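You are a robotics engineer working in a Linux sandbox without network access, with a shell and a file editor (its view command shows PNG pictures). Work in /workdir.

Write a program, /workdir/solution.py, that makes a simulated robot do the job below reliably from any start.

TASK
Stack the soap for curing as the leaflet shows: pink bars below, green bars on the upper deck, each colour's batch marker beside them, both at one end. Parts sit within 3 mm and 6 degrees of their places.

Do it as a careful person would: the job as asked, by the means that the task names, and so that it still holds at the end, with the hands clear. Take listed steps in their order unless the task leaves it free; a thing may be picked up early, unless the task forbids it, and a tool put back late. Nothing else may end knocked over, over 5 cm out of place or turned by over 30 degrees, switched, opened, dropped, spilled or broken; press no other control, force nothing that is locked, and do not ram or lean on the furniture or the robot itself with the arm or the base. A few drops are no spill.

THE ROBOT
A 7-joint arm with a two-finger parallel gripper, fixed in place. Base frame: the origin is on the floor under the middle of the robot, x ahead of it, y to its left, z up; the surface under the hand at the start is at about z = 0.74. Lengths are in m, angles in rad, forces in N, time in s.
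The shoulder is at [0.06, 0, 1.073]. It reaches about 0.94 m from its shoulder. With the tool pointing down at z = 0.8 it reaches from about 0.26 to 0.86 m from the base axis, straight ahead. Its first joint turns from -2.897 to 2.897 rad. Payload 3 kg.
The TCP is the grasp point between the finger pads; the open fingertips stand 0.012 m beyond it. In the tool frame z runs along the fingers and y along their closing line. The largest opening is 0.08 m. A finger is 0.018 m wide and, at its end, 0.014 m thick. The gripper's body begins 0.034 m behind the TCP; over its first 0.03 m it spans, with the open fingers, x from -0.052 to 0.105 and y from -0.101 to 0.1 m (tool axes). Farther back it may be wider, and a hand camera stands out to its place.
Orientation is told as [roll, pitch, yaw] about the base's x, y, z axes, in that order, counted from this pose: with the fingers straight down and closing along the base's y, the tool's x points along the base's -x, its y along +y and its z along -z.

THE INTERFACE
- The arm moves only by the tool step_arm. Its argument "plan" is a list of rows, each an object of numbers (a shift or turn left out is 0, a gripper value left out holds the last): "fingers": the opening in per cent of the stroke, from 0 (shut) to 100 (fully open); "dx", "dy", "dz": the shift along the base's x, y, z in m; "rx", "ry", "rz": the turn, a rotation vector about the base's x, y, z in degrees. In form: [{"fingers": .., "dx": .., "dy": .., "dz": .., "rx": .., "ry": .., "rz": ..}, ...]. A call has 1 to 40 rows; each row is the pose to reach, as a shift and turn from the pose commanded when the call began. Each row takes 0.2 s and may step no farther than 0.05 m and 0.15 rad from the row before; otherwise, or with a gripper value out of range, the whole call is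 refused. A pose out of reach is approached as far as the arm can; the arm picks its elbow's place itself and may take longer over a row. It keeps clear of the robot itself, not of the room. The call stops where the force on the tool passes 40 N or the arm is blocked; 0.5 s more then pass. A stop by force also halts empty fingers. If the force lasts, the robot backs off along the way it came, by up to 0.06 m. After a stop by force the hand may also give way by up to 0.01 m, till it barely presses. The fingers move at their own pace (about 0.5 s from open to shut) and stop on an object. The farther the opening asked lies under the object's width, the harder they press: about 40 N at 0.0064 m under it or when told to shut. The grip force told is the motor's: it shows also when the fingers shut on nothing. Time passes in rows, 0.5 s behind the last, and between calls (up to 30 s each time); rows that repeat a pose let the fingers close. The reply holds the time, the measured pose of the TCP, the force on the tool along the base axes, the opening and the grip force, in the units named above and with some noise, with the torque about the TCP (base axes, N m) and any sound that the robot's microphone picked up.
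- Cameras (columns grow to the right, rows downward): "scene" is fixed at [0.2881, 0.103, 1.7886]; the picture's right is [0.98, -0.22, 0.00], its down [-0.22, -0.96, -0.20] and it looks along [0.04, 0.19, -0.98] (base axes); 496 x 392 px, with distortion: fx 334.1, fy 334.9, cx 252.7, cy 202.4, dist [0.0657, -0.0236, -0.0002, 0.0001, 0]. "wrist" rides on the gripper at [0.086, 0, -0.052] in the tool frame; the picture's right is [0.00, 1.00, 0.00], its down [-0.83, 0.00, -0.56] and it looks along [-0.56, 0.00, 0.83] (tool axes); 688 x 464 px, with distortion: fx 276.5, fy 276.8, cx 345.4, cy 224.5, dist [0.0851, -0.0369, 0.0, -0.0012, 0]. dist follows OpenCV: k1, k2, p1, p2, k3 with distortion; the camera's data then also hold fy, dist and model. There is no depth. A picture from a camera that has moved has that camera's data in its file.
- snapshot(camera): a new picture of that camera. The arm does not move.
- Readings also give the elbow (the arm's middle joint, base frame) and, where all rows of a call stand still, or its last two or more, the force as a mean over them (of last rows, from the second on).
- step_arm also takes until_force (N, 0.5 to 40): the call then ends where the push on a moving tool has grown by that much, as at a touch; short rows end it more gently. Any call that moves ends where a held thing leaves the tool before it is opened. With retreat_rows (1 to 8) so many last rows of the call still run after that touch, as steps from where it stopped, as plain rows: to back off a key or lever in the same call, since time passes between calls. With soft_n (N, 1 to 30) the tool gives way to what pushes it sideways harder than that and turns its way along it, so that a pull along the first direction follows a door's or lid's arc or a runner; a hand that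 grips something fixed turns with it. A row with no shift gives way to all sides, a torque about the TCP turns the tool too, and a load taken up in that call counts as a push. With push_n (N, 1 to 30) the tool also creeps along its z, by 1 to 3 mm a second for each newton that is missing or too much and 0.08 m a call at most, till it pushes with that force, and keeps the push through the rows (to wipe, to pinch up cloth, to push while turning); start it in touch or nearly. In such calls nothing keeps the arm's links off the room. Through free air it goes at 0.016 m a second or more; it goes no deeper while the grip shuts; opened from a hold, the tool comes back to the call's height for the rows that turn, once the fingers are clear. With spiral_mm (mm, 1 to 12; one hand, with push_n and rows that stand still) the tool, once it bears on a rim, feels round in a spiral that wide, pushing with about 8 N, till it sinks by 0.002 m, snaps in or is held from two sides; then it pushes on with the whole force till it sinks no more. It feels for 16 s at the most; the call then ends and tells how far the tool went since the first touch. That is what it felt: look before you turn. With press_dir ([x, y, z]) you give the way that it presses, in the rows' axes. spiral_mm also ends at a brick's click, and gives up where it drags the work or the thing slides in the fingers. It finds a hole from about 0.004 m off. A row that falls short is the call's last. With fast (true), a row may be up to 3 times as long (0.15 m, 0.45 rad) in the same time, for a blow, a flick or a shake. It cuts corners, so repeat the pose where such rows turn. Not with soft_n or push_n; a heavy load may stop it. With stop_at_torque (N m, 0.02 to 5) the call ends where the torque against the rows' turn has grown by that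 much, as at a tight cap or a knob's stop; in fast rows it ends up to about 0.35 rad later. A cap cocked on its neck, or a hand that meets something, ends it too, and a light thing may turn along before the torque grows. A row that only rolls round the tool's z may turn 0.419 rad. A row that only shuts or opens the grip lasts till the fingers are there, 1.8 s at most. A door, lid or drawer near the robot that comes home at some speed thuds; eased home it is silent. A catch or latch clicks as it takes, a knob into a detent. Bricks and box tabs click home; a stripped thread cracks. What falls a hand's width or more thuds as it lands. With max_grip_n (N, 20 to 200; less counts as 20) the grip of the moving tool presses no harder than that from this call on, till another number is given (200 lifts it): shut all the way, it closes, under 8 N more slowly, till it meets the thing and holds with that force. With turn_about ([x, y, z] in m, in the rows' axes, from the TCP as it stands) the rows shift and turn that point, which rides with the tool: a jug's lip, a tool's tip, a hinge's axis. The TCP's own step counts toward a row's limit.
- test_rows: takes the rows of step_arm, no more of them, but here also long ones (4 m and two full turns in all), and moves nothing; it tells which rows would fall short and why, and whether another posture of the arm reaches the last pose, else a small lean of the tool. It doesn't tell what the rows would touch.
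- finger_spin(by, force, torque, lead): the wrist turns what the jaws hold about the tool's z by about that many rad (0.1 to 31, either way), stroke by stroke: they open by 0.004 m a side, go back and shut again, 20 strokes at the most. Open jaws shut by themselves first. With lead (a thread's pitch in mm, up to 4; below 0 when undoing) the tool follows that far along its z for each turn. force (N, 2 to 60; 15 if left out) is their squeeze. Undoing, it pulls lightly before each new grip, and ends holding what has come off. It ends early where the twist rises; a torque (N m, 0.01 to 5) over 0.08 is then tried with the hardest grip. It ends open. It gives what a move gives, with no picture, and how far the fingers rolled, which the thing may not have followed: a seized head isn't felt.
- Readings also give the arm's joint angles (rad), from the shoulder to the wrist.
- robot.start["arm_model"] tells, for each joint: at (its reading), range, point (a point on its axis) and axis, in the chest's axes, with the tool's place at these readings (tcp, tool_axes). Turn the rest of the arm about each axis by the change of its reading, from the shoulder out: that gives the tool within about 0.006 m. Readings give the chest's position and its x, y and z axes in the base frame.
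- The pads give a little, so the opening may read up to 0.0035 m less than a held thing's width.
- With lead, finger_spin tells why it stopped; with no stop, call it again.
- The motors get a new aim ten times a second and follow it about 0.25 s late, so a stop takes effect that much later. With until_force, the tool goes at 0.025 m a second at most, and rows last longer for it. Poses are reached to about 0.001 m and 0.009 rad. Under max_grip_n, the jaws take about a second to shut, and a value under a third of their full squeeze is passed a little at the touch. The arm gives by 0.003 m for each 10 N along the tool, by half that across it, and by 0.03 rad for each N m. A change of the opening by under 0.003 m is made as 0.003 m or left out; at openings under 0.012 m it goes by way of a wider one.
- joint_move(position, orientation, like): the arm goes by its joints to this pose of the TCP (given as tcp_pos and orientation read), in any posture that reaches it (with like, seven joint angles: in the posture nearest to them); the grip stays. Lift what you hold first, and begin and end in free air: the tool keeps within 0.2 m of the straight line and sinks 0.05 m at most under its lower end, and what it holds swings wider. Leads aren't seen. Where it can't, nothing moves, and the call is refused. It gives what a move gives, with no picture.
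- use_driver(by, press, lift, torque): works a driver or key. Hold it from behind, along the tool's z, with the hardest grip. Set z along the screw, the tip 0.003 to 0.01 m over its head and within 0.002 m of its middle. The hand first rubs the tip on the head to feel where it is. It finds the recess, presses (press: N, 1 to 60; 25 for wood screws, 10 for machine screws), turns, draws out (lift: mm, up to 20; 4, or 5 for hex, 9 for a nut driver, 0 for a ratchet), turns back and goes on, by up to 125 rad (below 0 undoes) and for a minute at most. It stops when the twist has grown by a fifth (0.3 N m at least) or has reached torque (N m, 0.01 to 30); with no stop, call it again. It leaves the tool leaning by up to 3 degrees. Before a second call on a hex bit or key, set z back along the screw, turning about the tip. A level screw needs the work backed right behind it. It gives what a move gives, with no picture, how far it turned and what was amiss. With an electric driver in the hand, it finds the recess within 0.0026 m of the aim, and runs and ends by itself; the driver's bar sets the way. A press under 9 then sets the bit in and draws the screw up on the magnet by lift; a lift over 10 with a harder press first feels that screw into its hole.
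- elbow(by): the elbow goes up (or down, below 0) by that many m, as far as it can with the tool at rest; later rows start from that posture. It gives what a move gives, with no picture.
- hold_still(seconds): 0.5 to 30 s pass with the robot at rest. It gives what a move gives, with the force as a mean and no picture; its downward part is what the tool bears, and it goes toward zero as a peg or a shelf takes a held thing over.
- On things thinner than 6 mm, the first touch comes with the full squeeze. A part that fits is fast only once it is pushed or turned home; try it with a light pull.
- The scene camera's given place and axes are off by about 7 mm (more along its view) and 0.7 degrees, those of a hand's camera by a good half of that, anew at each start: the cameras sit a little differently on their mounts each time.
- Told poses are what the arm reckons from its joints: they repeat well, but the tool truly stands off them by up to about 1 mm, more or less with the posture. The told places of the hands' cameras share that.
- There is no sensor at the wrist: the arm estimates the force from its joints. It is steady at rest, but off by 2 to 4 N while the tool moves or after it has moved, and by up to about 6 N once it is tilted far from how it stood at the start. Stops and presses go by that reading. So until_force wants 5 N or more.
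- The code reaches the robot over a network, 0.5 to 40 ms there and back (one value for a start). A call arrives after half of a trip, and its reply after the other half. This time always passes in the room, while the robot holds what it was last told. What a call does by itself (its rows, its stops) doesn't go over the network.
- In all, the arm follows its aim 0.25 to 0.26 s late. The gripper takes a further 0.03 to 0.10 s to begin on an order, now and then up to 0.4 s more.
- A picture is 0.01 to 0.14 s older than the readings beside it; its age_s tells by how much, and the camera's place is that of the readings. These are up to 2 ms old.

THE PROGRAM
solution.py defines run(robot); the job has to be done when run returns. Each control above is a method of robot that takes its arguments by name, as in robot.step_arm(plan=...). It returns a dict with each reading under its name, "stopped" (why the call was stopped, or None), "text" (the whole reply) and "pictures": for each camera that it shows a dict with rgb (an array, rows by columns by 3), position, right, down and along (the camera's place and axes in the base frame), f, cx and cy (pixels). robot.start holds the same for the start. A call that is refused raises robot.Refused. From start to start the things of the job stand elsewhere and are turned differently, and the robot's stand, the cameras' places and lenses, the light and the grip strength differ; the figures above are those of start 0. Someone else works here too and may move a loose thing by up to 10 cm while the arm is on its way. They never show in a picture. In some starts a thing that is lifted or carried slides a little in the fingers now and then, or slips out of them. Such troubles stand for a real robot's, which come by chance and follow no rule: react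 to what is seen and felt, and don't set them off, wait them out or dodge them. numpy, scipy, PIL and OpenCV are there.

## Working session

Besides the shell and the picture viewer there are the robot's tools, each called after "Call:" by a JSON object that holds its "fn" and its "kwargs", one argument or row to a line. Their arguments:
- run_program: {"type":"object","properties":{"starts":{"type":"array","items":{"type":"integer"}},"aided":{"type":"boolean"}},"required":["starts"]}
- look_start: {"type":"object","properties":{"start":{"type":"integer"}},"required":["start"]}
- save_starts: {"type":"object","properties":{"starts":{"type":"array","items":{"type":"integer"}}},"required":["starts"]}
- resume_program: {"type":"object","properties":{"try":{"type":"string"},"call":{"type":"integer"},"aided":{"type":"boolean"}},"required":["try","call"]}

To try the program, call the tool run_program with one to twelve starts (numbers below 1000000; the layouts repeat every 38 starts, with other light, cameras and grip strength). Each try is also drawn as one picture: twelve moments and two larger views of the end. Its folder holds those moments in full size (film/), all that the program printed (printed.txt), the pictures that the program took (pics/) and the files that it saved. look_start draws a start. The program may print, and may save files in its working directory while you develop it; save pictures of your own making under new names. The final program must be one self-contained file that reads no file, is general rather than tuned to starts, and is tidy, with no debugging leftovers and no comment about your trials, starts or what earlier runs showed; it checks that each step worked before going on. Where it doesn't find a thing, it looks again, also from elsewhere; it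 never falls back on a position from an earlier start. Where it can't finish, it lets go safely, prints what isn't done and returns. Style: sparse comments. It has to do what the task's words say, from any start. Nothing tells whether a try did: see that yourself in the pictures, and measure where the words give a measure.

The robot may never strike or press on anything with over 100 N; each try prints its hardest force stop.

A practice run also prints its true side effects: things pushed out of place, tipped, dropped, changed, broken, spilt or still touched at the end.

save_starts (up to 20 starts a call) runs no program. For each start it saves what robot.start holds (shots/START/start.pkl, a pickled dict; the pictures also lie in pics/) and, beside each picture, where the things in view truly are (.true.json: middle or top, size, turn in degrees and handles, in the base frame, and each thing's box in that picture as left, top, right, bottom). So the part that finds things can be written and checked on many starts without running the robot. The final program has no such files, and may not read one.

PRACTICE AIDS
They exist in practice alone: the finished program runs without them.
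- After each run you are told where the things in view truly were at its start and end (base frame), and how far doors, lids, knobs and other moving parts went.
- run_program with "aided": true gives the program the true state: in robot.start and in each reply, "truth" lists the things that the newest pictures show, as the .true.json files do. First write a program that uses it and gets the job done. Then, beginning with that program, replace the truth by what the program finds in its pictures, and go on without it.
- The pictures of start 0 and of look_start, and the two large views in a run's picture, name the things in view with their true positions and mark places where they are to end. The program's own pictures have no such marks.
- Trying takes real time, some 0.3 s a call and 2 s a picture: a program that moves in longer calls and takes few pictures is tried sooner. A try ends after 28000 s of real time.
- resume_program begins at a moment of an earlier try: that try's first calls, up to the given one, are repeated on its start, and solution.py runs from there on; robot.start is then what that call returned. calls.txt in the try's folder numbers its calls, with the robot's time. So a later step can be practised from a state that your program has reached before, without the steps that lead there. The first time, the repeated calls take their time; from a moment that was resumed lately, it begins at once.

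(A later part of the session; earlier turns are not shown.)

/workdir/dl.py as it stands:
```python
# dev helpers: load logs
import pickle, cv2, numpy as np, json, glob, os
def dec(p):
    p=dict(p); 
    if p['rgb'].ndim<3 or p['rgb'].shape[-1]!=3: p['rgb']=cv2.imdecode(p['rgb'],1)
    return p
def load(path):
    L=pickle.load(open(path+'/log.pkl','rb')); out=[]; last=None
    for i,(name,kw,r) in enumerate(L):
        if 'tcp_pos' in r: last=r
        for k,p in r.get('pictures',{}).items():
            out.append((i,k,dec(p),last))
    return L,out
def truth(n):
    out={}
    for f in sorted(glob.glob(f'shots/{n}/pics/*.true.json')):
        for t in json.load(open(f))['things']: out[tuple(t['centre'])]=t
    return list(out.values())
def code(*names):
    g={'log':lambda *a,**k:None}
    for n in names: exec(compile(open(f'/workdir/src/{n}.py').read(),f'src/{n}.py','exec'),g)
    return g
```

Call:
{"fn": "run_program", "kwargs": {
  "starts": [46,49,53,54,57,40,43,47]
}}

```text
start 46: the program ran to its end; ended at 464 s after 289 calls; force stops 0; side effects: none; picture: runs/014_start46/film.png
truly, at the start (base frame, m): rack base middle [0.438, 0.5, 0.754], turned -38.0 degrees; upper deck middle [0.313, 0.411, 0.749], turned -44.0 degrees; rack post middle [0.295, 0.694, 0.804], turned 45.0 degrees; rack post middle [0.261, 0.728, 0.804], turned 45.0 degrees; rack post middle [0.616, 0.373, 0.804], turned 45.0 degrees; rack post middle [0.65, 0.339, 0.804], turned 45.0 degrees; pink soap bar middle [0.135, 0.521, 0.773], turned 43.0 degrees; pink soap bar middle [0.043, 0.595, 0.773], turned 30.0 degrees; pink soap bar middle [0.463, 0.167, 0.773], turned -135.0 degrees; pink soap bar middle [0.175, 0.633, 0.773], turned 45.0 degrees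; pink soap bar middle [0.541, 0.3, 0.773], turned 37.0 degrees; pink soap bar middle [0.58, 0.172, 0.773], turned 51.0 degrees; pink batch marker middle [0.205, 0.792, 0.765], turned 82.0 degrees; green soap bar middle [0.088, 0.555, 0.773], turned 45.0 degrees; green soap bar middle [0.441, 0.21, 0.773], turned 42.0 degrees; green soap bar middle [0.505, 0.091, 0.773], turned -114.0 degrees
truly, at the end (base frame, m): rack base middle [0.438, 0.5, 0.754], turned -38.0 degrees; upper deck middle [0.438, 0.5, 0.872], turned -38.0 degrees; rack post middle [0.289, 0.565, 0.815], turned 29.0 degrees; rack post middle [0.536, 0.37, 0.815], turned 29.0 degrees; rack post middle [0.339, 0.628, 0.815], turned 90.0 degrees; pink soap bar middle [0.492, 0.456, 0.793], turned 52.0 degrees; pink soap bar middle [0.53, 0.429, 0.793], turned 52.0 degrees; pink soap bar middle [0.347, 0.571, 0.793], turned -128.0 degrees; pink soap bar middle [0.419, 0.512, 0.793], turned 51.0 degrees; pink soap bar middle [0.455, 0.485, 0.793], turned 52.0 degrees; pink soap bar middle [0.384, 0.542, 0.793], turned 53.0 degrees; green soap bar middle [0.492, 0.457, 0.906], turned 52.0 degrees; green soap bar middle [0.457, 0.484, 0.906], turned 52.0 degrees; green soap bar middle [0.385, 0.542, 0.906], turned -128.0 degrees; green soap bar middle [0.347, 0.57, 0.906], turned 52.0 degrees; green soap bar middle [0.419, 0.513, 0.906], turned -128.0 degrees
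[22] ** Setback: the pink marker has shifted.
[289] ** The stack is complete.
290 calls, 79 pictures, 673 s, cpu 45 s

start 49: the program ran to its end; ended at 594 s after 380 calls; force stops 0; side effects: none; picture: runs/014_start49/film.png
truly, at the start (base frame, m): rack base middle [0.245, 0.554, 0.754], turned -170.0 degrees; upper deck middle [0.24, 0.373, 0.749], turned 7.0 degrees; rack post middle [0.018, 0.599, 0.804], turned 90.0 degrees; rack post middle [-0.03, 0.599, 0.804], turned 90.0 degrees; rack post middle [0.472, 0.599, 0.804], turned 90.0 degrees; rack post middle [0.52, 0.599, 0.804], turned 90.0 degrees; pink soap bar middle [0.026, 0.393, 0.773], turned 80.0 degrees; pink soap bar middle [-0.087, 0.345, 0.773], turned 95.0 degrees; pink soap bar middle [0.513, 0.345, 0.773], turned 82.0 degrees; pink soap bar middle [-0.028, 0.479, 0.773], turned 91.0 degrees; pink soap bar middle [0.472, 0.492, 0.773], turned 84.0 degrees; pink soap bar middle [0.59, 0.524, 0.773], turned 138.0 degrees; pink batch marker middle [-0.014, 0.786, 0.765], turned -101.0 degrees; green soap bar middle [-0.031, 0.338, 0.773], turned 79.0 degrees; green soap bar middle [0.457, 0.387, 0.773], turned 92.0 degrees; green soap bar middle [0.581, 0.354, 0.773], turned 106.0 degrees
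truly, at the end (base frame, m): rack base middle [0.245, 0.554, 0.754], turned -170.0 degrees; upper deck middle [0.246, 0.555, 0.872], turned 10.0 degrees; rack post middle [0.407, 0.542, 0.815], turned 54.0 degrees; rack post middle [0.098, 0.489, 0.815], turned 46.0 degrees; rack post middle [0.084, 0.566, 0.816], turned 156.0 degrees; pink soap bar middle [0.361, 0.572, 0.793], turned 100.0 degrees; pink soap bar middle [0.313, 0.568, 0.793], turned 100.0 degrees; pink soap bar middle [0.178, 0.541, 0.793], turned 100.0 degrees; pink soap bar middle [0.222, 0.55, 0.793], turned 100.0 degrees; pink soap bar middle [0.131, 0.533, 0.793], turned 100.0 degrees; pink soap bar middle [0.27, 0.557, 0.793], turned 100.0 degrees; green soap bar middle [0.27, 0.559, 0.906], turned 100.0 degrees; green soap bar middle [0.18, 0.543, 0.906], turned 100.0 degrees; green soap bar middle [0.225, 0.55, 0.906], turned 100.0 degrees; green soap bar middle [0.133, 0.534, 0.906], turned 100.0 degrees; green soap bar middle [0.361, 0.575, 0.906], turned 100.0 degrees
[238] ** Setback: the deck doesn't go in.
[380] ** The stack is complete.
381 calls, 99 pictures, 864 s, cpu 67 s

start 53: the program ran to its end; ended at 545 s after 327 calls; force stops 0; side effects: none; picture: runs/014_start53/film.png
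truly, at the start (base frame, m): rack base middle [0.398, 0.495, 0.754], turned -45.0 degrees; upper deck middle [0.3, 0.378, 0.749], turned -45.0 degrees; rack post middle [0.295, 0.694, 0.804], turned 45.0 degrees; rack post middle [0.261, 0.728, 0.804], turned 45.0 degrees; rack post middle [0.616, 0.373, 0.804], turned 45.0 degrees; rack post middle [0.65, 0.339, 0.804], turned 45.0 degrees; pink soap bar middle [0.115, 0.497, 0.773], turned 24.0 degrees; pink soap bar middle [0.049, 0.605, 0.773], turned -121.0 degrees; pink soap bar middle [0.485, 0.167, 0.773], turned -147.0 degrees; pink soap bar middle [0.194, 0.651, 0.773], turned 46.0 degrees; pink soap bar middle [0.53, 0.312, 0.773], turned 27.0 degrees; pink soap bar middle [0.641, 0.225, 0.773], turned 160.0 degrees; pink batch marker middle [0.214, 0.807, 0.765], turned -74.0 degrees; green soap bar middle [0.094, 0.568, 0.773], turned 42.0 degrees; green soap bar middle [0.34, 0.202, 0.773], turned -39.0 degrees; green soap bar middle [0.553, 0.151, 0.773], turned -144.0 degrees
truly, at the end (base frame, m): rack base middle [0.398, 0.495, 0.754], turned -45.0 degrees; upper deck middle [0.398, 0.495, 0.872], turned -45.0 degrees; rack post middle [0.481, 0.355, 0.815], turned -55.0 degrees; rack post middle [0.259, 0.577, 0.815], turned 32.0 degrees; rack post middle [0.316, 0.634, 0.815], turned 120.0 degrees; pink soap bar middle [0.481, 0.413, 0.793], turned 45.0 degrees; pink soap bar middle [0.447, 0.446, 0.793], turned -135.0 degrees; pink soap bar middle [0.415, 0.478, 0.793], turned -134.0 degrees; pink soap bar middle [0.381, 0.51, 0.793], turned 45.0 degrees; pink soap bar middle [0.317, 0.576, 0.793], turned 45.0 degrees; pink soap bar middle [0.35, 0.543, 0.793], turned -135.0 degrees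; green soap bar middle [0.35, 0.544, 0.906], turned 47.0 degrees; green soap bar middle [0.382, 0.51, 0.906], turned 45.0 degrees; green soap bar middle [0.415, 0.477, 0.906], turned -135.0 degrees; green soap bar middle [0.48, 0.412, 0.906], turned 45.0 degrees; green soap bar middle [0.446, 0.446, 0.906], turned -135.0 degrees
[251] ** STOP stopped in row 17: the held thing left the tool; the commanded pose is now the measured one
[251] ** Setback: the green bar slipped out.
[327] ** The stack is complete.
328 calls, 89 pictures, 779 s, cpu 52 s

start 54: the program ran to its end; ended at 570 s after 390 calls; force stops 0; side effects: none; picture: runs/014_start54/film.png
truly, at the start (base frame, m): rack base middle [0.693, -0.047, 0.754], turned -93.0 degrees; upper deck middle [0.537, -0.052, 0.749], turned -85.0 degrees; rack post middle [0.749, 0.182, 0.804], turned 0.0 degrees; rack post middle [0.749, 0.23, 0.804], turned 0.0 degrees; rack post middle [0.749, -0.272, 0.804], turned 0.0 degrees; rack post middle [0.749, -0.32, 0.804], turned 0.0 degrees; pink soap bar middle [0.516, 0.158, 0.773], turned -2.0 degrees; pink soap bar middle [0.526, 0.291, 0.773], turned 13.0 degrees; pink soap bar middle [0.507, -0.343, 0.773], turned -4.0 degrees; pink soap bar middle [0.646, 0.231, 0.773], turned 9.0 degrees; pink soap bar middle [0.649, -0.259, 0.773], turned 3.0 degrees; pink soap bar middle [0.634, -0.387, 0.773], turned -17.0 degrees; pink batch marker middle [0.911, 0.229, 0.765], turned 150.0 degrees; green soap bar middle [0.539, 0.227, 0.773], turned 10.0 degrees; green soap bar middle [0.518, -0.286, 0.773], turned 1.0 degrees; green soap bar middle [0.482, -0.399, 0.773], turned -175.0 degrees
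truly, at the end (base frame, m): rack base middle [0.693, -0.047, 0.754], turned -93.0 degrees; upper deck middle [0.694, -0.047, 0.872], turned -93.0 degrees; rack post middle [0.661, 0.111, 0.815], turned -33.0 degrees; rack post middle [0.646, -0.201, 0.815], turned -107.0 degrees; rack post middle [0.726, -0.206, 0.815], turned 26.0 degrees; rack post middle [0.741, 0.108, 0.815], turned 58.0 degrees; pink soap bar middle [0.697, 0.021, 0.793], turned -2.0 degrees; pink soap bar middle [0.691, -0.071, 0.793], turned -2.0 degrees; pink soap bar middle [0.692, -0.115, 0.793], turned -3.0 degrees; pink soap bar middle [0.7, 0.069, 0.793], turned -3.0 degrees; pink soap bar middle [0.694, -0.023, 0.793], turned -3.0 degrees; pink soap bar middle [0.688, -0.163, 0.793], turned -3.0 degrees; pink batch marker middle [0.687, -0.203, 0.78], turned -3.0 degrees; green soap bar middle [0.692, -0.071, 0.906], turned -1.0 degrees; green soap bar middle [0.688, -0.164, 0.906], turned -3.0 degrees; green soap bar middle [0.69, -0.116, 0.906], turned 177.0 degrees
[231] ** Setback: the post doesn't go in.
[390] ** Not finished: there is no room or reach for moving the green bar.
391 calls, 103 pictures, 867 s, cpu 69 s

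start 57: the program ran to its end; ended at 839 s after 494 calls; force stops 0; side effects: none; picture: runs/014_start57/film.png
truly, at the start (base frame, m): rack base middle [0.476, 0.429, 0.754], turned -50.0 degrees; upper deck middle [0.358, 0.31, 0.749], turned -48.0 degrees; rack post middle [0.366, 0.623, 0.804], turned 45.0 degrees; rack post middle [0.332, 0.657, 0.804], turned 45.0 degrees; rack post middle [0.687, 0.302, 0.804], turned 45.0 degrees; rack post middle [0.721, 0.268, 0.804], turned 45.0 degrees; pink soap bar middle [0.211, 0.464, 0.773], turned 46.0 degrees; pink soap bar middle [0.086, 0.503, 0.773], turned -141.0 degrees; pink soap bar middle [0.566, 0.083, 0.773], turned 53.0 degrees; pink soap bar middle [0.252, 0.578, 0.773], turned 50.0 degrees; pink soap bar middle [0.618, 0.241, 0.773], turned 39.0 degrees; pink soap bar middle [0.72, 0.157, 0.773], turned -79.0 degrees; pink batch marker middle [0.335, 0.741, 0.765], turned -31.0 degrees; green soap bar middle [0.154, 0.482, 0.773], turned 29.0 degrees; green soap bar middle [0.522, 0.121, 0.773], turned 56.0 degrees; green soap bar middle [0.65, 0.084, 0.773], turned 38.0 degrees
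truly, at the end (base frame, m): rack base middle [0.476, 0.429, 0.754], turned -50.0 degrees; upper deck middle [0.476, 0.429, 0.872], turned -50.0 degrees; rack post middle [0.544, 0.282, 0.815], turned -23.0 degrees; rack post middle [0.345, 0.523, 0.815], turned 31.0 degrees; rack post middle [0.406, 0.575, 0.815], turned 104.0 degrees; pink soap bar middle [0.46, 0.446, 0.793], turned 40.0 degrees; pink soap bar middle [0.49, 0.41, 0.793], turned -142.0 degrees; pink soap bar middle [0.431, 0.48, 0.793], turned 40.0 degrees; pink soap bar middle [0.52, 0.375, 0.793], turned 40.0 degrees; pink soap bar middle [0.402, 0.517, 0.793], turned 39.0 degrees; pink soap bar middle [0.549, 0.339, 0.793], turned -140.0 degrees; green soap bar middle [0.492, 0.411, 0.906], turned 40.0 degrees; green soap bar middle [0.461, 0.447, 0.906], turned 39.0 degrees; green soap bar middle [0.551, 0.339, 0.906], turned 40.0 degrees; green soap bar middle [0.403, 0.52, 0.906], turned 40.0 degrees; green soap bar middle [0.52, 0.376, 0.906], turned 39.0 degrees
[78] ** STOP stopped in row 6: the held thing left the tool; the commanded pose is now the measured one
[78] ** Setback: the pink bar slipped out.
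[188] ** Setback: something new is in the way.
[210] ** Setback: something new is in the way.
[382] ** STOP stopped in row 5: the held thing left the tool; the commanded pose is now the measured one
[382] ** Setback: the green bar slipped out.
[444] ** STOP stopped in row 2: the held thing left the tool; the commanded pose is now the measured one
[444] ** Setback: the green bar slipped out.
[494] ** The stack is complete.
495 calls, 151 pictures, 1096 s, cpu 87 s

start 40: the program ran to its end; ended at 444 s after 276 calls; force stops 0; side effects: none; picture: runs/014_start40/film.png
truly, at the start (base frame, m): rack base middle [0.511, 0.44, 0.754], turned -49.0 degrees; upper deck middle [0.369, 0.309, 0.749], turned -43.0 degrees; rack post middle [0.366, 0.623, 0.804], turned 45.0 degrees; rack post middle [0.332, 0.657, 0.804], turned 45.0 degrees; rack post middle [0.687, 0.302, 0.804], turned 45.0 degrees; rack post middle [0.721, 0.268, 0.804], turned 45.0 degrees; pink soap bar middle [0.21, 0.446, 0.773], turned 47.0 degrees; pink soap bar middle [0.092, 0.519, 0.773], turned 25.0 degrees; pink soap bar middle [0.556, 0.104, 0.773], turned 46.0 degrees; pink soap bar middle [0.242, 0.566, 0.773], turned 50.0 degrees; pink soap bar middle [0.602, 0.228, 0.773], turned 36.0 degrees; pink soap bar middle [0.7, 0.174, 0.773], turned 42.0 degrees; pink batch marker middle [0.392, 0.701, 0.765], turned 131.0 degrees; green soap bar middle [0.166, 0.487, 0.773], turned 40.0 degrees; green soap bar middle [0.487, 0.125, 0.773], turned 31.0 degrees; green soap bar middle [0.612, 0.071, 0.773], turned -109.0 degrees
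truly, at the end (base frame, m): rack base middle [0.511, 0.44, 0.754], turned -49.0 degrees; upper deck middle [0.511, 0.44, 0.872], turned -49.0 degrees; rack post middle [0.377, 0.531, 0.815], turned 29.0 degrees; rack post middle [0.584, 0.295, 0.815], turned 26.0 degrees; rack post middle [0.438, 0.585, 0.815], turned 119.0 degrees; pink soap bar middle [0.558, 0.389, 0.793], turned 42.0 degrees; pink soap bar middle [0.588, 0.352, 0.793], turned 41.0 degrees; pink soap bar middle [0.494, 0.456, 0.793], turned 41.0 degrees; pink soap bar middle [0.525, 0.423, 0.793], turned 41.0 degrees; pink soap bar middle [0.435, 0.526, 0.793], turned 41.0 degrees; pink soap bar middle [0.467, 0.491, 0.793], turned 41.0 degrees; green soap bar middle [0.467, 0.491, 0.906], turned 41.0 degrees; green soap bar middle [0.587, 0.351, 0.906], turned 41.0 degrees; green soap bar middle [0.555, 0.387, 0.906], turned -139.0 degrees; green soap bar middle [0.434, 0.526, 0.906], turned 41.0 degrees; green soap bar middle [0.527, 0.421, 0.906], turned 41.0 degrees
[276] ** The stack is complete.
277 calls, 71 pictures, 643 s, cpu 44 s

start 43: the program ran to its end; ended at 473 s after 304 calls; force stops 0; side effects: none; picture: runs/014_start43/film.png
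truly, at the start (base frame, m): rack base middle [0.397, 0.46, 0.754], turned -39.0 degrees; upper deck middle [0.249, 0.338, 0.749], turned -54.0 degrees; rack post middle [0.26, 0.658, 0.804], turned 45.0 degrees; rack post middle [0.226, 0.692, 0.804], turned 45.0 degrees; rack post middle [0.581, 0.337, 0.804], turned 45.0 degrees; rack post middle [0.615, 0.303, 0.804], turned 45.0 degrees; pink soap bar middle [0.098, 0.485, 0.773], turned 42.0 degrees; pink soap bar middle [0.02, 0.583, 0.773], turned 47.0 degrees; pink soap bar middle [0.44, 0.101, 0.773], turned 43.0 degrees; pink soap bar middle [0.15, 0.616, 0.773], turned -126.0 degrees; pink soap bar middle [0.495, 0.249, 0.773], turned 47.0 degrees; pink soap bar middle [0.591, 0.189, 0.773], turned -111.0 degrees; pink batch marker middle [0.177, 0.768, 0.765], turned -58.0 degrees; green soap bar middle [0.035, 0.513, 0.773], turned 63.0 degrees; green soap bar middle [0.396, 0.152, 0.773], turned 72.0 degrees; green soap bar middle [0.48, 0.055, 0.773], turned -135.0 degrees
truly, at the end (base frame, m): rack base middle [0.397, 0.46, 0.754], turned -39.0 degrees; upper deck middle [0.397, 0.46, 0.872], turned -39.0 degrees; rack post middle [0.544, 0.391, 0.815], turned 10.0 degrees; rack post middle [0.493, 0.33, 0.815], turned 27.0 degrees; rack post middle [0.301, 0.591, 0.815], turned 125.0 degrees; rack post middle [0.251, 0.528, 0.815], turned 123.0 degrees; pink soap bar middle [0.416, 0.443, 0.793], turned 51.0 degrees; pink soap bar middle [0.345, 0.502, 0.793], turned 51.0 degrees; pink soap bar middle [0.451, 0.416, 0.793], turned 50.0 degrees; pink soap bar middle [0.38, 0.475, 0.793], turned -129.0 degrees; pink soap bar middle [0.31, 0.533, 0.793], turned 51.0 degrees; pink soap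 bar middle [0.487, 0.385, 0.793], turned -129.0 degrees; pink batch marker middle [0.518, 0.36, 0.78], turned -130.0 degrees; green soap bar middle [0.487, 0.386, 0.906], turned 51.0 degrees; green soap bar middle [0.451, 0.416, 0.906], turned 51.0 degrees; green soap bar middle [0.346, 0.503, 0.906], turned -129.0 degrees
[304] ** The stack is complete.
305 calls, 78 pictures, 699 s, cpu 46 s

start 47: the program ran to its end; ended at 447 s after 277 calls; force stops 0; side effects: none; picture: runs/014_start47/film.png
truly, at the start (base frame, m): rack base middle [0.349, 0.525, 0.754], turned -2.0 degrees; upper deck middle [0.352, 0.366, 0.749], turned 2.0 degrees; rack post middle [0.118, 0.599, 0.804], turned 90.0 degrees; rack post middle [0.07, 0.599, 0.804], turned 90.0 degrees; rack post middle [0.572, 0.599, 0.804], turned 90.0 degrees; rack post middle [0.62, 0.599, 0.804], turned 90.0 degrees; pink soap bar middle [0.12, 0.354, 0.773], turned 86.0 degrees; pink soap bar middle [0.004, 0.347, 0.773], turned 91.0 degrees; pink soap bar middle [0.63, 0.339, 0.773], turned 78.0 degrees; pink soap bar middle [0.076, 0.527, 0.773], turned 89.0 degrees; pink soap bar middle [0.565, 0.513, 0.773], turned 83.0 degrees; pink soap bar middle [0.684, 0.481, 0.773], turned 97.0 degrees; pink batch marker middle [0.009, 0.77, 0.765], turned 39.0 degrees; green soap bar middle [0.058, 0.378, 0.773], turned 87.0 degrees; green soap bar middle [0.567, 0.358, 0.773], turned 88.0 degrees; green soap bar middle [0.713, 0.371, 0.773], turned 73.0 degrees
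truly, at the end (base frame, m): rack base middle [0.349, 0.525, 0.754], turned -2.0 degrees; upper deck middle [0.352, 0.365, 0.749], turned 2.0 degrees; rack post middle [0.191, 0.49, 0.816], turned 83.0 degrees; rack post middle [0.507, 0.56, 0.816], turned 22.0 degrees; rack post middle [0.543, 0.582, 0.749], turned -153.0 degrees; rack post middle [0.194, 0.569, 0.816], turned 122.0 degrees; pink soap bar middle [0.373, 0.523, 0.793], turned 88.0 degrees; pink soap bar middle [0.325, 0.524, 0.793], turned 88.0 degrees; pink soap bar middle [0.282, 0.525, 0.793], turned 88.0 degrees; pink soap bar middle [0.465, 0.52, 0.793], turned 89.0 degrees; pink soap bar middle [0.234, 0.527, 0.793], turned 88.0 degrees; pink soap bar middle [0.418, 0.522, 0.793], turned 88.0 degrees; pink batch marker middle [0.506, 0.52, 0.78], turned 88.0 degrees; green soap bar middle [0.058, 0.378, 0.773], turned 87.0 degrees; green soap bar middle [0.567, 0.358, 0.773], turned 88.0 degrees; green soap bar middle [0.713, 0.371, 0.773], turned 73.0 degrees
[82] ** STOP stopped in row 1: the held thing left the tool; the commanded pose is now the measured one
[82] ** Setback: the pink bar slipped out.
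[221] ** STOP stopped in row 14: the held thing left the tool; the commanded pose is now the measured one
[221] ** Setback: the post slipped out.
[277] ** Not finished: there is no room or reach for moving the post.
278 calls, 79 pictures, 608 s, cpu 46 s
```

```bash
cd /workdir; ls runs | tail -9; tail -n 75 runs/014_start54/log.txt | cut -c1-190
```

```text
013_start57
014_start40
014_start43
014_start46
014_start47
014_start49
014_start53
014_start54
014_start57
[281] down deck off=(-0.2 0.4 -18.0) r=(-0.1 0.1 -0.1) touched=True short=13.10 f=(-0.1 0.5 -0.8)
[282] load deck first=0.58 sup=0.58 d=(0.8 0.3 -0.6) r=(0.2 -0.1 0.0)
[285] down deck off=(0.4 -0.5 -17.9) r=(-0.1 0.0 -0.1) touched=True short=13.00 f=(0.3 -0.4 -1.6)
[286] load deck first=0.58 sup=0.58 d=(0.7 0.1 -0.5) r=(0.2 -0.1 -0.0)
[289] down deck off=(-0.1 -0.3 -18.6) r=(-0.1 0.0 -0.1) touched=True short=13.10 f=(0.4 0.3 0.4)
[290] load deck first=0.57 sup=0.60 d=(1.3 -0.1 -1.0) r=(0.2 0.2 -0.0)
[293] down deck off=(0.6 -0.1 -17.9) r=(0.3 0.4 0.4) touched=True short=13.20 f=(0.1 0.5 -1.2)
[294] load deck first=0.55 sup=0.61 d=(1.4 -0.1 -0.7) r=(-0.1 0.1 -0.1)
[297] down deck off=(0.5 0.3 -18.0) r=(0.2 0.1 -0.1) touched=True short=12.90 f=(0.1 -0.4 -0.4)
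[298] load deck first=0.58 sup=0.58 d=(0.3 0.7 -0.7) r=(-0.1 -0.4 -0.0)
[301] down deck off=(-0.7 -0.2 -17.8) r=(0.2 0.1 0.0) touched=True short=13.10 f=(-0.4 0.4 -1.9)
[302] load deck first=0.48 sup=0.59 d=(1.1 0.5 -0.5) r=(-0.1 -0.3 -0.1)
[305] down deck off=(0.7 0.1 -18.1) r=(-0.2 -0.2 -0.1) touched=True short=0.40 f=(-0.2 0.0 -0.4)
[308] put deck sup=0.32 d=(-0.3 -1.6 0.0) r=(0.0 0.0 0.1)
[308] MOVE green marker cost=1.04 to=('marker', 'green')
[308] travel None rows=13 top=927.22
[310] locate green marker kept=0.73 best=0.82 moved=0.6mm/3.1°
[312] grip green marker width=43.60 off=(-0.3 -0.1 0.2) r=(-0.1 0.1 0.2) lean=20.00 at=(0.0 0.0 34.0)
[313] travel green marker rows=23 top=947.10
[316] load green marker first=0.57 sup=0.57 d=(0.5 0.4 -1.1) r=(-0.1 0.5 -0.0)
[316] locate deck kept=0.24 best=0.41 moved=5.8mm/0.0°
[318] down green marker off=(-6.3 -0.5 -17.5) r=(-0.1 0.0 0.1) touched=True short=-0.00 f=(-0.9 0.7 -0.2)
[321] put green marker sup=0.92 d=(-0.4 -0.5 0.0) r=(0.0 0.0 0.2)
[321] MOVE green bar cost=0.81 to=('bar', 'green')
[321] travel None rows=18 top=952.05
[323] locate green bar kept=0.81 best=0.86 moved=2.4mm/0.1°
[325] grip green bar width=25.80 off=(0.1 0.1 0.2) r=(-0.2 -0.1 0.2) lean=0.00 at=(0.0 0.0 44.0)
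[326] travel green bar rows=19 top=957.20
[328] load green bar first=0.67 sup=0.70 d=(1.5 0.3 -1.6) r=(-0.1 0.0 0.0)
[328] locate deck kept=0.45 best=0.55 moved=1.4mm/0.1°
[330] down green bar off=(-0.4 0.3 -12.6) r=(0.1 -0.2 -0.1) touched=True short=0.50 f=(0.4 0.0 0.7)
[333] put green bar sup=0.76 d=(0.4 0.2 0.0) r=(0.0 0.0 0.2)
[333] MOVE green bar cost=0.01 to=('bar', 'green')
[333] travel None rows=18 top=991.80
[335] locate green bar kept=0.64 best=0.88 moved=2.0mm/0.7°
[337] grip green bar width=25.80 off=(0.8 -0.1 0.0) r=(-0.1 -0.1 -0.0) lean=0.00 at=(0.0 0.0 44.0)
[338] travel green bar rows=28 top=957.00
[341] load green bar first=0.31 sup=0.72 d=(0.8 0.3 -1.5) r=(-0.0 2.0 0.0)
[341] locate deck kept=0.60 best=0.63 moved=0.5mm/0.0°
[343] down green bar off=(0.1 -0.2 -13.7) r=(-0.1 0.2 -0.1) touched=True short=0.20 f=(0.1 0.8 -0.4)
[346] put green bar sup=0.76 d=(0.3 0.4 0.0) r=(0.0 0.0 0.1)
[346] MOVE green bar cost=0.01 to=('bar', 'green')
[346] travel None rows=15 top=992.15
[348] locate green bar kept=0.78 best=0.84 moved=0.4mm/0.2°
[350] grip green bar width=25.80 off=(-0.2 0.1 0.1) r=(0.0 0.2 0.0) lean=0.00 at=(0.0 0.0 44.0)
[351] travel green bar rows=19 top=957.10
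[353] load green bar first=0.56 sup=0.78 d=(1.7 0.2 -2.5) r=(-0.0 -2.0 -0.0)
[353] locate deck kept=0.68 best=0.72 moved=0.4mm/0.0°
[355] down green bar off=(-0.2 0.2 -12.4) r=(0.0 -0.2 0.1) touched=True short=2.79 f=(0.3 -0.2 -0.1)
[356] down green bar off=(-0.2 0.2 -12.4) r=(0.0 -0.2 0.1) touched=False short=2.79 f=(0.6 -0.3 10.1)
[357] down green bar off=(-0.2 0.2 -12.4) r=(0.0 -0.2 0.1) touched=False short=2.79 f=(0.4 -0.2 10.2)
[358] load green bar first=0.68 sup=0.70 d=(-1.1 0.3 0.6) r=(0.2 0.4 0.0)
[361] put green bar sup=0.86 d=(0.4 -1.1 0.0) r=(0.0 0.0 -0.2)
[361] MOVE green bar cost=3.21 to=('bar', 'green')
[361] travel None rows=18 top=985.58
[363] locate green bar kept=0.37 best=0.84 moved=0.8mm/0.1°
[365] grip green bar width=25.80 off=(-0.6 0.4 -0.6) r=(-0.2 -0.2 -0.1) lean=0.00 at=(0.0 0.0 57.0)
[366] travel green bar rows=24 top=969.40
[369] load green bar first=0.70 sup=0.78 d=(-0.6 0.4 -1.5) r=(0.1 0.4 -0.0)
[369] locate deck kept=0.63 best=0.67 moved=0.4mm/0.0°
[371] down green bar off=(0.4 0.1 -13.1) r=(0.1 -0.0 -0.2) touched=True short=0.00 f=(0.0 0.1 0.7)
[374] put green bar sup=0.80 d=(0.1 -0.7 0.0) r=(0.0 0.0 0.3)
[374] MOVE green bar cost=5.17 to=('bar', 'green')
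[374] travel None rows=12 top=979.32
[376] locate green bar kept=0.77 best=0.89 moved=1.0mm/0.4°
[378] grip green bar width=25.80 off=(-0.2 0.3 0.0) r=(-0.1 0.1 0.1) lean=15.00 at=(0.0 35.0 57.0)
[379] travel green bar rows=23 top=970.92
[382] load green bar first=0.58 sup=0.88 d=(2.9 0.4 -3.2) r=(-0.0 0.3 0.0)
[382] locate deck kept=0.69 best=0.71 moved=0.3mm/0.0°
[384] down green bar off=(-3.3 -0.2 -12.3) r=(-0.0 0.1 -0.3) touched=True short=3.10 f=(0.2 0.1 0.3)
[385] down green bar off=(-3.3 -0.2 -12.3) r=(-0.0 0.1 -0.3) touched=True short=3.10 f=(0.1 -0.3 0.0)
[386] down green bar off=(-3.3 -0.2 -12.3) r=(-0.0 0.1 -0.3) touched=True short=3.10 f=(0.3 0.3 0.5)
[387] load green bar first=0.93 sup=0.93 d=(-1.3 0.2 0.0) r=(-0.0 -0.1 -0.0)
[390] put green bar sup=0.80 d=(0.6 -3.7 0.0) r=(0.0 0.0 0.4)
[390] ** Not finished: there is no room or reach for moving the green bar.
```

View /workdir/runs/014_start54/film.png

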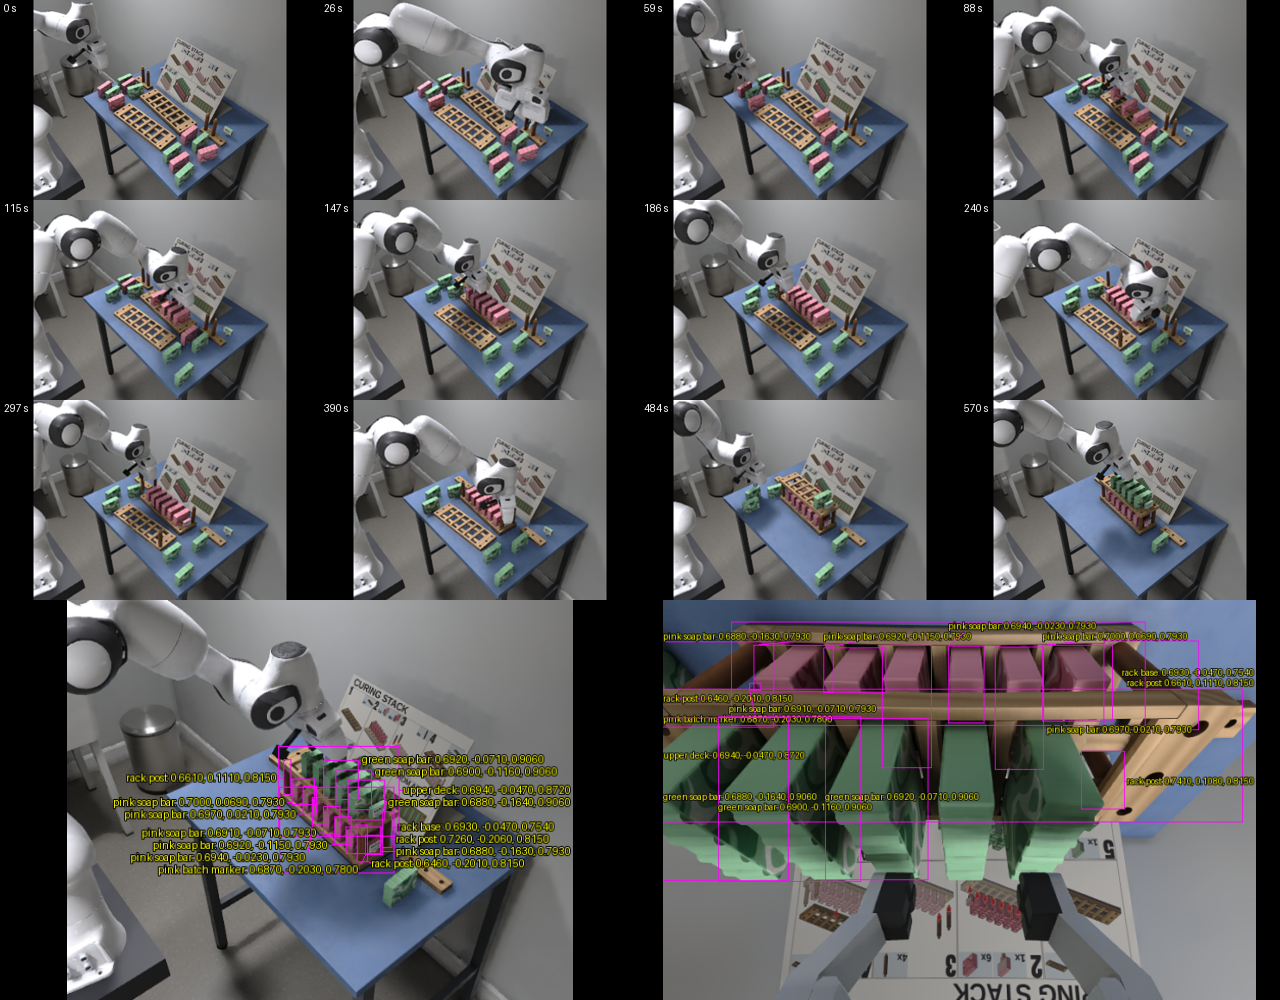

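```bash
cd /workdir; grep -v stock runs/014_start54/log.txt | awk -F'[][]' '$2>=120 && $2<=282' | cut -c1-170 | grep -v travel
```

```text
[121] locate pink marker kept=0.36 best=0.89 moved=1.8mm/1.3°
[123] grip pink marker width=11.60 off=(0.2 -0.4 0.6) r=(-0.3 0.0 0.2) lean=56.54 at=(0.0 19.0 43.0)
[126] load pink marker first=0.79 sup=0.79 d=(-0.2 0.0 0.0) r=(0.0 0.4 0.4)
[126] locate holder kept=0.00 best=0.89 moved=2.6mm/0.1°
[128] down pink marker off=(14.2 -0.3 -10.7) r=(-0.1 -0.1 -0.0) touched=True short=-0.11 f=(1.5 2.9 -0.6)
[131] put pink marker sup=0.74 d=(0.1 -0.4 0.0) r=(0.0 0.0 -0.8)
[131] MOVE pink marker cost=0.39 to=('marker', 'pink')
[134] locate pink marker kept=0.59 best=0.79 moved=1.0mm/1.4°
[136] grip pink marker width=43.60 off=(-0.6 0.2 0.1) r=(-0.1 0.1 0.1) lean=10.00 at=(0.0 0.0 34.0)
[140] load pink marker first=0.91 sup=0.91 d=(-0.2 0.8 -0.4) r=(0.1 -0.4 -1.4)
[140] locate base kept=0.28 best=0.50 moved=1.4mm/0.0°
[142] down pink marker off=(3.1 -0.4 -18.1) r=(0.2 -0.2 -0.0) touched=True short=-0.00 f=(-0.1 -0.3 1.2)
[145] put pink marker sup=0.87 d=(-0.4 0.1 0.0) r=(0.0 0.0 -0.7)
[145] MOVE post cost=0.05 to=('post', 'brown')
[148] locate post kept=0.85 best=0.85 moved=0.4mm/0.5°
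[150] grip post width=17.20 off=(0.3 0.1 0.0) r=(0.1 -0.2 -0.2) lean=0.00 at=(0.0 0.0 95.0)
[154] load post first=0.75 sup=0.75 d=(-0.3 0.2 -0.5) r=(0.1 -0.0 0.0)
[154] locate base kept=0.37 best=0.84 moved=1.1mm/0.0°
[156] down post off=(-0.4 -0.1 -18.0) r=(0.1 -0.1 -0.1) touched=False short=-0.20 f=(-2.2 0.4 6.4)
[159] put post sup=0.80 d=(0.2 -1.0 0.0) r=(0.0 0.0 -0.1)
[159] MOVE post cost=0.01 to=('post', 'brown')
[161] locate post kept=0.87 best=0.86 moved=0.1mm/4.1°
[163] grip post width=17.20 off=(0.3 -0.2 -0.3) r=(0.2 0.2 -0.1) lean=0.00 at=(0.0 0.0 95.0)
[166] load post first=0.64 sup=0.64 d=(0.2 0.1 -0.7) r=(0.2 0.0 -0.0)
[166] locate base kept=0.74 best=0.79 moved=0.3mm/0.1°
[168] down post off=(-0.1 0.4 -18.1) r=(0.1 0.2 -0.1) touched=False short=-0.10 f=(-0.9 0.0 6.5)
[171] put post sup=0.83 d=(0.7 -0.8 0.0) r=(0.0 0.0 -0.9)
[171] MOVE post cost=0.02 to=('post', 'brown')
[173] locate post kept=0.83 best=0.85 moved=0.8mm/0.3°
[175] grip post width=17.20 off=(0.2 0.9 -0.2) r=(0.1 0.2 0.2) lean=0.00 at=(0.0 0.0 95.0)
[178] load post first=0.63 sup=0.64 d=(0.3 0.1 -0.3) r=(-0.3 0.0 -0.0)
[178] locate base kept=0.55 best=0.73 moved=3.6mm/0.1°
[180] down post off=(-0.2 -0.7 -18.0) r=(-0.1 -0.1 -0.0) touched=True short=12.80 f=(-0.4 0.0 1.8)
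[181] load post first=0.65 sup=0.67 d=(0.7 0.3 -0.3) r=(-0.2 0.1 0.0)
[184] down post off=(-0.4 0.2 -18.5) r=(-0.1 -0.1 -0.0) touched=True short=11.10 f=(0.9 1.0 -1.5)
[185] load post first=0.52 sup=0.66 d=(3.1 -0.2 -1.4) r=(0.1 0.1 0.0)
[188] down post off=(0.1 -0.4 -17.9) r=(0.3 0.3 0.4) touched=True short=0.00 f=(-0.5 1.0 0.0)
[191] put post sup=0.78 d=(-2.1 -1.7 0.0) r=(0.0 0.0 0.2)
[191] MOVE post cost=0.01 to=('post', 'brown')
[193] locate post kept=0.93 best=0.88 moved=0.6mm/4.2°
[195] grip post width=17.20 off=(-0.0 -0.1 -0.4) r=(0.1 0.3 -0.4) lean=0.00 at=(0.0 0.0 95.0)
[198] load post first=0.74 sup=0.74 d=(-0.2 0.4 -0.3) r=(0.1 -0.0 -0.0)
[198] locate base kept=0.26 best=0.60 moved=5.1mm/0.1°
[200] down post off=(0.3 0.0 -17.6) r=(0.2 -0.2 -0.0) touched=True short=13.30 f=(-0.3 0.8 1.5)
[201] load post first=0.68 sup=0.68 d=(-0.1 0.3 -0.4) r=(0.1 0.0 -0.0)
[204] down post off=(0.2 0.1 -17.7) r=(-0.4 0.3 -0.0) touched=True short=13.10 f=(-0.9 0.8 0.4)
[205] load post first=0.66 sup=0.66 d=(0.0 0.4 -0.4) r=(0.1 0.0 -0.0)
[208] down post off=(-0.5 0.2 -18.0) r=(0.2 -0.2 -0.0) touched=True short=13.00 f=(-0.4 0.6 0.6)
[209] load post first=0.66 sup=0.66 d=(-0.0 0.5 -0.6) r=(0.2 0.0 -0.0)
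[212] down post off=(-0.0 -0.1 -17.9) r=(-0.3 -0.2 -0.0) touched=True short=13.10 f=(0.1 0.3 0.8)
[213] load post first=0.65 sup=0.65 d=(-0.0 0.3 -0.4) r=(0.2 0.0 0.0)
[216] down post off=(-0.6 0.0 -17.5) r=(0.2 0.4 -0.0) touched=True short=13.10 f=(-0.7 0.5 0.1)
[217] load post first=0.65 sup=0.66 d=(0.1 0.4 -0.6) r=(0.1 0.0 -0.0)
[220] down post off=(0.0 -0.4 -18.1) r=(-0.3 -0.2 0.4) touched=True short=13.00 f=(-0.6 1.1 1.1)
[221] load post first=0.64 sup=0.64 d=(-0.0 0.6 -0.5) r=(0.2 0.0 0.0)
[224] down post off=(-0.1 0.3 -18.2) r=(0.2 -0.1 -0.1) touched=True short=12.90 f=(0.2 1.6 1.5)
[225] load post first=0.64 sup=0.66 d=(0.0 0.3 -0.6) r=(0.2 0.0 0.0)
[228] down post off=(-0.0 0.1 -17.8) r=(-0.1 0.2 -0.2) touched=True short=13.00 f=(-0.3 1.1 0.9)
[229] load post first=0.63 sup=0.64 d=(-0.0 0.3 -0.5) r=(0.2 0.0 -0.0)
[231] ** Setback: the post doesn't go in.
[249] MOVE post cost=0.01 to=('post', 'brown')
[251] load post first=0.70 sup=0.70 d=(-0.1 0.1 -0.4) r=(0.1 0.0 0.0)
[251] locate base kept=0.16 best=0.50 moved=0.9mm/0.0°
[253] down post off=(-0.1 -0.2 -17.9) r=(0.2 -0.1 0.0) touched=True short=13.10 f=(0.0 -0.2 0.0)
[254] load post first=0.64 sup=0.64 d=(-0.0 0.4 -0.5) r=(0.0 0.0 0.0)
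[257] down post off=(-0.1 -0.1 -18.3) r=(-0.3 -0.2 -0.0) touched=True short=13.00 f=(-0.3 0.0 1.1)
[258] load post first=0.62 sup=0.63 d=(0.1 0.4 -0.4) r=(0.1 0.0 0.0)
[261] down post off=(0.2 0.6 -18.1) r=(0.2 0.5 0.0) touched=True short=13.20 f=(0.2 0.9 1.4)
[262] load post first=0.63 sup=0.63 d=(0.1 0.4 -0.3) r=(0.0 0.0 0.0)
[265] down post off=(0.6 -0.5 -17.5) r=(-0.3 -0.1 0.0) touched=True short=13.00 f=(0.5 -0.2 1.2)
[266] load post first=0.64 sup=0.64 d=(0.1 0.5 -0.6) r=(0.0 0.0 0.0)
[269] down post off=(0.4 0.3 -17.6) r=(0.2 -0.1 0.0) touched=True short=0.20 f=(-1.3 -0.7 0.3)
[272] put post sup=0.77 d=(0.1 -5.9 0.0) r=(0.0 0.0 -1.2)
[272] MOVE deck cost=1.69 to=('deck', 'wood')
[274] locate deck kept=0.68 best=0.67 moved=0.4mm/0.1°
[276] grip deck width=15.60 off=(-0.1 0.3 0.0) r=(0.1 0.3 -0.1) lean=0.00 at=(0.0 0.0 -4.2)
[279] load deck first=0.60 sup=0.60 d=(0.5 0.4 -0.7) r=(0.2 0.0 0.0)
[281] down deck off=(-0.2 0.4 -18.0) r=(-0.1 0.1 -0.1) touched=True short=13.10 f=(-0.1 0.5 -0.8)
[282] load deck first=0.58 sup=0.58 d=(0.8 0.3 -0.6) r=(0.2 -0.1 0.0)
```

```bash
cd /workdir; cat rl.py; cat t20.py; cat sim.py
```

```text
# replay helpers
import sys,time
from dl import *
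globals().update(code('a_base','b_find','b_fit','b_detect','c_arm'))
def states(run):
    L=pickle.load(open(f'runs/{run}/log.pkl','rb')); out={}; last=None
    for i,(name,kw,r) in enumerate(L):
        if 'tcp_pos' in r: last=r
        if 'state' in r: out[i]=(r,last)
    return L,out
def unpack(e):
    r,last=e; s=r['state']; W=[Thing(*t[:3]) for t in s['things']]
    v=View(dec(r['pictures']['wrist']),s['cast'],s['fix'],read_pose(last),last['width'])
    return v,W,(W[s['held']] if s['held'] is not None else None)
def draw(view,things,col=(0,255,255),k=1,only=None):
    im=cv2.resize(view.rgb[...,::-1],None,fx=k,fy=k,interpolation=cv2.INTER_CUBIC)
    for t in only or things:
        p=t.shape.outline(apply(inv(t.T),view.eye))[0]; w=apply(t.T,p); w=w[view.sees(w,things)]
        for u,v in (view.project(w)+0.5)*k-0.5: im[int(np.clip(round(v),0,im.shape[0]-1)),int(np.clip(round(u),0,im.shape[1]-1))]=col
    return im[::-1,::-1].copy()
if __name__=='__main__':
    from mo import mosaic
    L,S=states(sys.argv[1]); ims=[]
    for i in map(int,sys.argv[2].split(',')):
        v,W,h=unpack(S[i]); im=draw(v,W); cv2.putText(im,str(i),(5,25),0,0.8,(0,255,255),2); ims.append(im)
    mosaic(ims,int(sys.argv[3]) if len(sys.argv)>3 else 2)
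from rl import *
globals().update(code('a_base','b_find','b_fit','b_detect','c_arm','d_plan','e_order'))
def world(run,i=None):
    L,S=states(run); i=i or [k for k in sorted(S) if len(S[k][0]['state']['things'])>20][0]
    s=S[i][0]['state']; W=[Thing(*t[:3]) for t in s['things']]
    table=Table.__new__(Table); table.T=s['table']
    return L,W,table,Kinematics(L[0][2])
if __name__=='__main__':
  for run in sys.argv[1:]:
    L,W,table,kin=world(run); pl=Planner(W,table,kin); m=pl.next_move(); t=m.thing; G=m.grasp
    A=read_pose(L[19][2]); P=t.T@G.before; B=at_height(P,max(P[2,3]+0.05,0.835)); sp=pl.space(W); op=pl.space(W,t).rate(P,G.span,t)[1]
    print(run,t,m.cost,np.round(B[:3,3],3),np.degrees(np.arccos(-B[2,2])),op,'route',bool(sp.route(A,B,0.08)),bool(sp.route(A,B,op)), 'A',np.round(A[:3,3],3))
    for h in np.arange(B[2,3],1.25,0.025):
        T=at_height(B,h); print('  %.3f'%h,sp.reaches(T),'%.3f'%kin.slack(T),np.round(sp.gaps(T,hand_boxes(0.08)).min(),3),np.round(sp.gaps(T,hand_boxes(op)).min(),3),sp.reaches(at_height(A,h)))
# dry run: real planner, routes and arm code on a perfect arm, no pictures
import sys,time
from dl import *
G=code('a_base','b_find','b_fit','b_detect','c_arm','d_plan','e_order','f_job'); globals().update(G)
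WS=pickle.load(open('worlds.pkl','rb'))
def get(n):
    st,W,tb,A=WS[n]; table=Table.__new__(Table); table.T=tb.copy()
    return [Thing(k,c,T.copy()) for k,c,T in W],table,st,A
class Fake:
    class Refused(Exception): pass
    def __init__(s,st,A): s.start=st; s.T=A; s.width=0.08; s.rows=0
    def reply(s): return dict(tcp_pos=s.T[:3,3].tolist(),orientation=Rotation.from_matrix((s.T@inv(DOWN))[:3,:3]).as_euler('xyz').tolist(),width=s.width,stopped=None,text='',force=[0,0,0])
    def step_arm(s,plan,**k):
        P=T0=s.T
        for r in plan:
            T=shift(*(T0[:3,3]+[r['dx'],r['dy'],r['dz']]))@turn(*(np.array([r['rx'],r['ry'],r['rz']])*DEG))@shift(*-T0[:3,3])@T0
            d,a=apart(P,T); assert d<=0.05 and a<=0.15,(d,a); P=T; s.rows+=1
            if 'fingers' in r: s.width=r['fingers']*0.0008 or s.job.expect
        s.T=P; return s.reply()
class Dry(Job):
    def __init__(s,W,table,st,A):
        s.robot=Fake(st,A); s.robot.job=s; s.arm=Arm(s.robot); s.arm.reply=s.robot.reply(); s.arm.aim=A; s.kinematics=s.arm.kinematics
        s.mount=shift(0.086,0,-0.052); s.mount[:3,:3]=np.array([[0,1,0],[-.829,0,-.559],[-.559,0,.829]]).T
        s.things=W; s.planner=Planner(W,table,s.kinematics); s.held=s.grasp=s.in_hand=None; s.arm.lift_elbow=lambda:None
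        s.moves,s.alarms,s.redone=0,Counter(),Counter(); s.out=[]; s.t=time.time()
    def look(s):
        if s.held: s.held.T=s.arm.T@s.in_hand
    watch_load=look
    def first_survey(s): pass
    def take_stock(s,views): return True
    def check(s,*a): pass
    def locate(s,*a): pass
    def inspect(s,thing):
        if not thing.done: thing.place=None
    def lower(s,move,offset):
        s.arm.move(move.goal@inv(s.in_hand)); return 0
    def pick(s,m):
        s.expect=m.grasp.width; t=m.thing; ln=lambda T:round(np.degrees(np.arccos(min(1,-T[2,2])))); l=(ln(t.T@m.grasp.before),ln(m.goal@m.grasp.after)); dt=time.time()-s.t; s.t=time.time()
        s.out.append((t.colour[0] if t.kind in('bar','marker') else '')+t.kind[0].upper()+(f'{m.cost:.0f}' if m.cost>3.5 else '')+(f'/{l[0]},{l[1]}' if sum(l)>22 else '')+('' if m.place.wants else '>'+getattr(m.place.support,'kind','table'))+(f'({dt:.0f}s)' if dt>8 else ''))
        Job.pick(s,m)
_low=Space.low_route; LOW=[]
def low(s,A,B,o,load):
    t=time.time(); r=_low(s,A,B,o,load); LOW.append((r,time.time()-t,s,A,B,load)); return r
Space.low_route=low
def dry(W,table,st,A,quiet=False):
    LOW.clear(); j=Dry(W,table,st,A); G['print']=lambda *a:j.out.append('!'+a[0][:22]); t0=time.time()
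    try: j.work(); ok=True
    except (Failure,Setback) as e: j.out.append('FAIL '+str(e)); ok=False
    out=[o for o in j.out if o not in('pB','gB','P','D','pM','gM')]
    return ok,f'{j.moves} moves {time.time()-t0:.0f}s {j.robot.rows} rows low {sum(bool(l[0]) for l in LOW)}/{len(LOW)} {np.mean([l[1] for l in LOW]):.1f}s n={np.mean([len(l[0]) for l in LOW if l[0]]):.0f} '+' '.join(out),j
if __name__=='__main__':
    for n in map(int,sys.argv[1:]): print(n,dry(*get(n))[1],flush=True)
```

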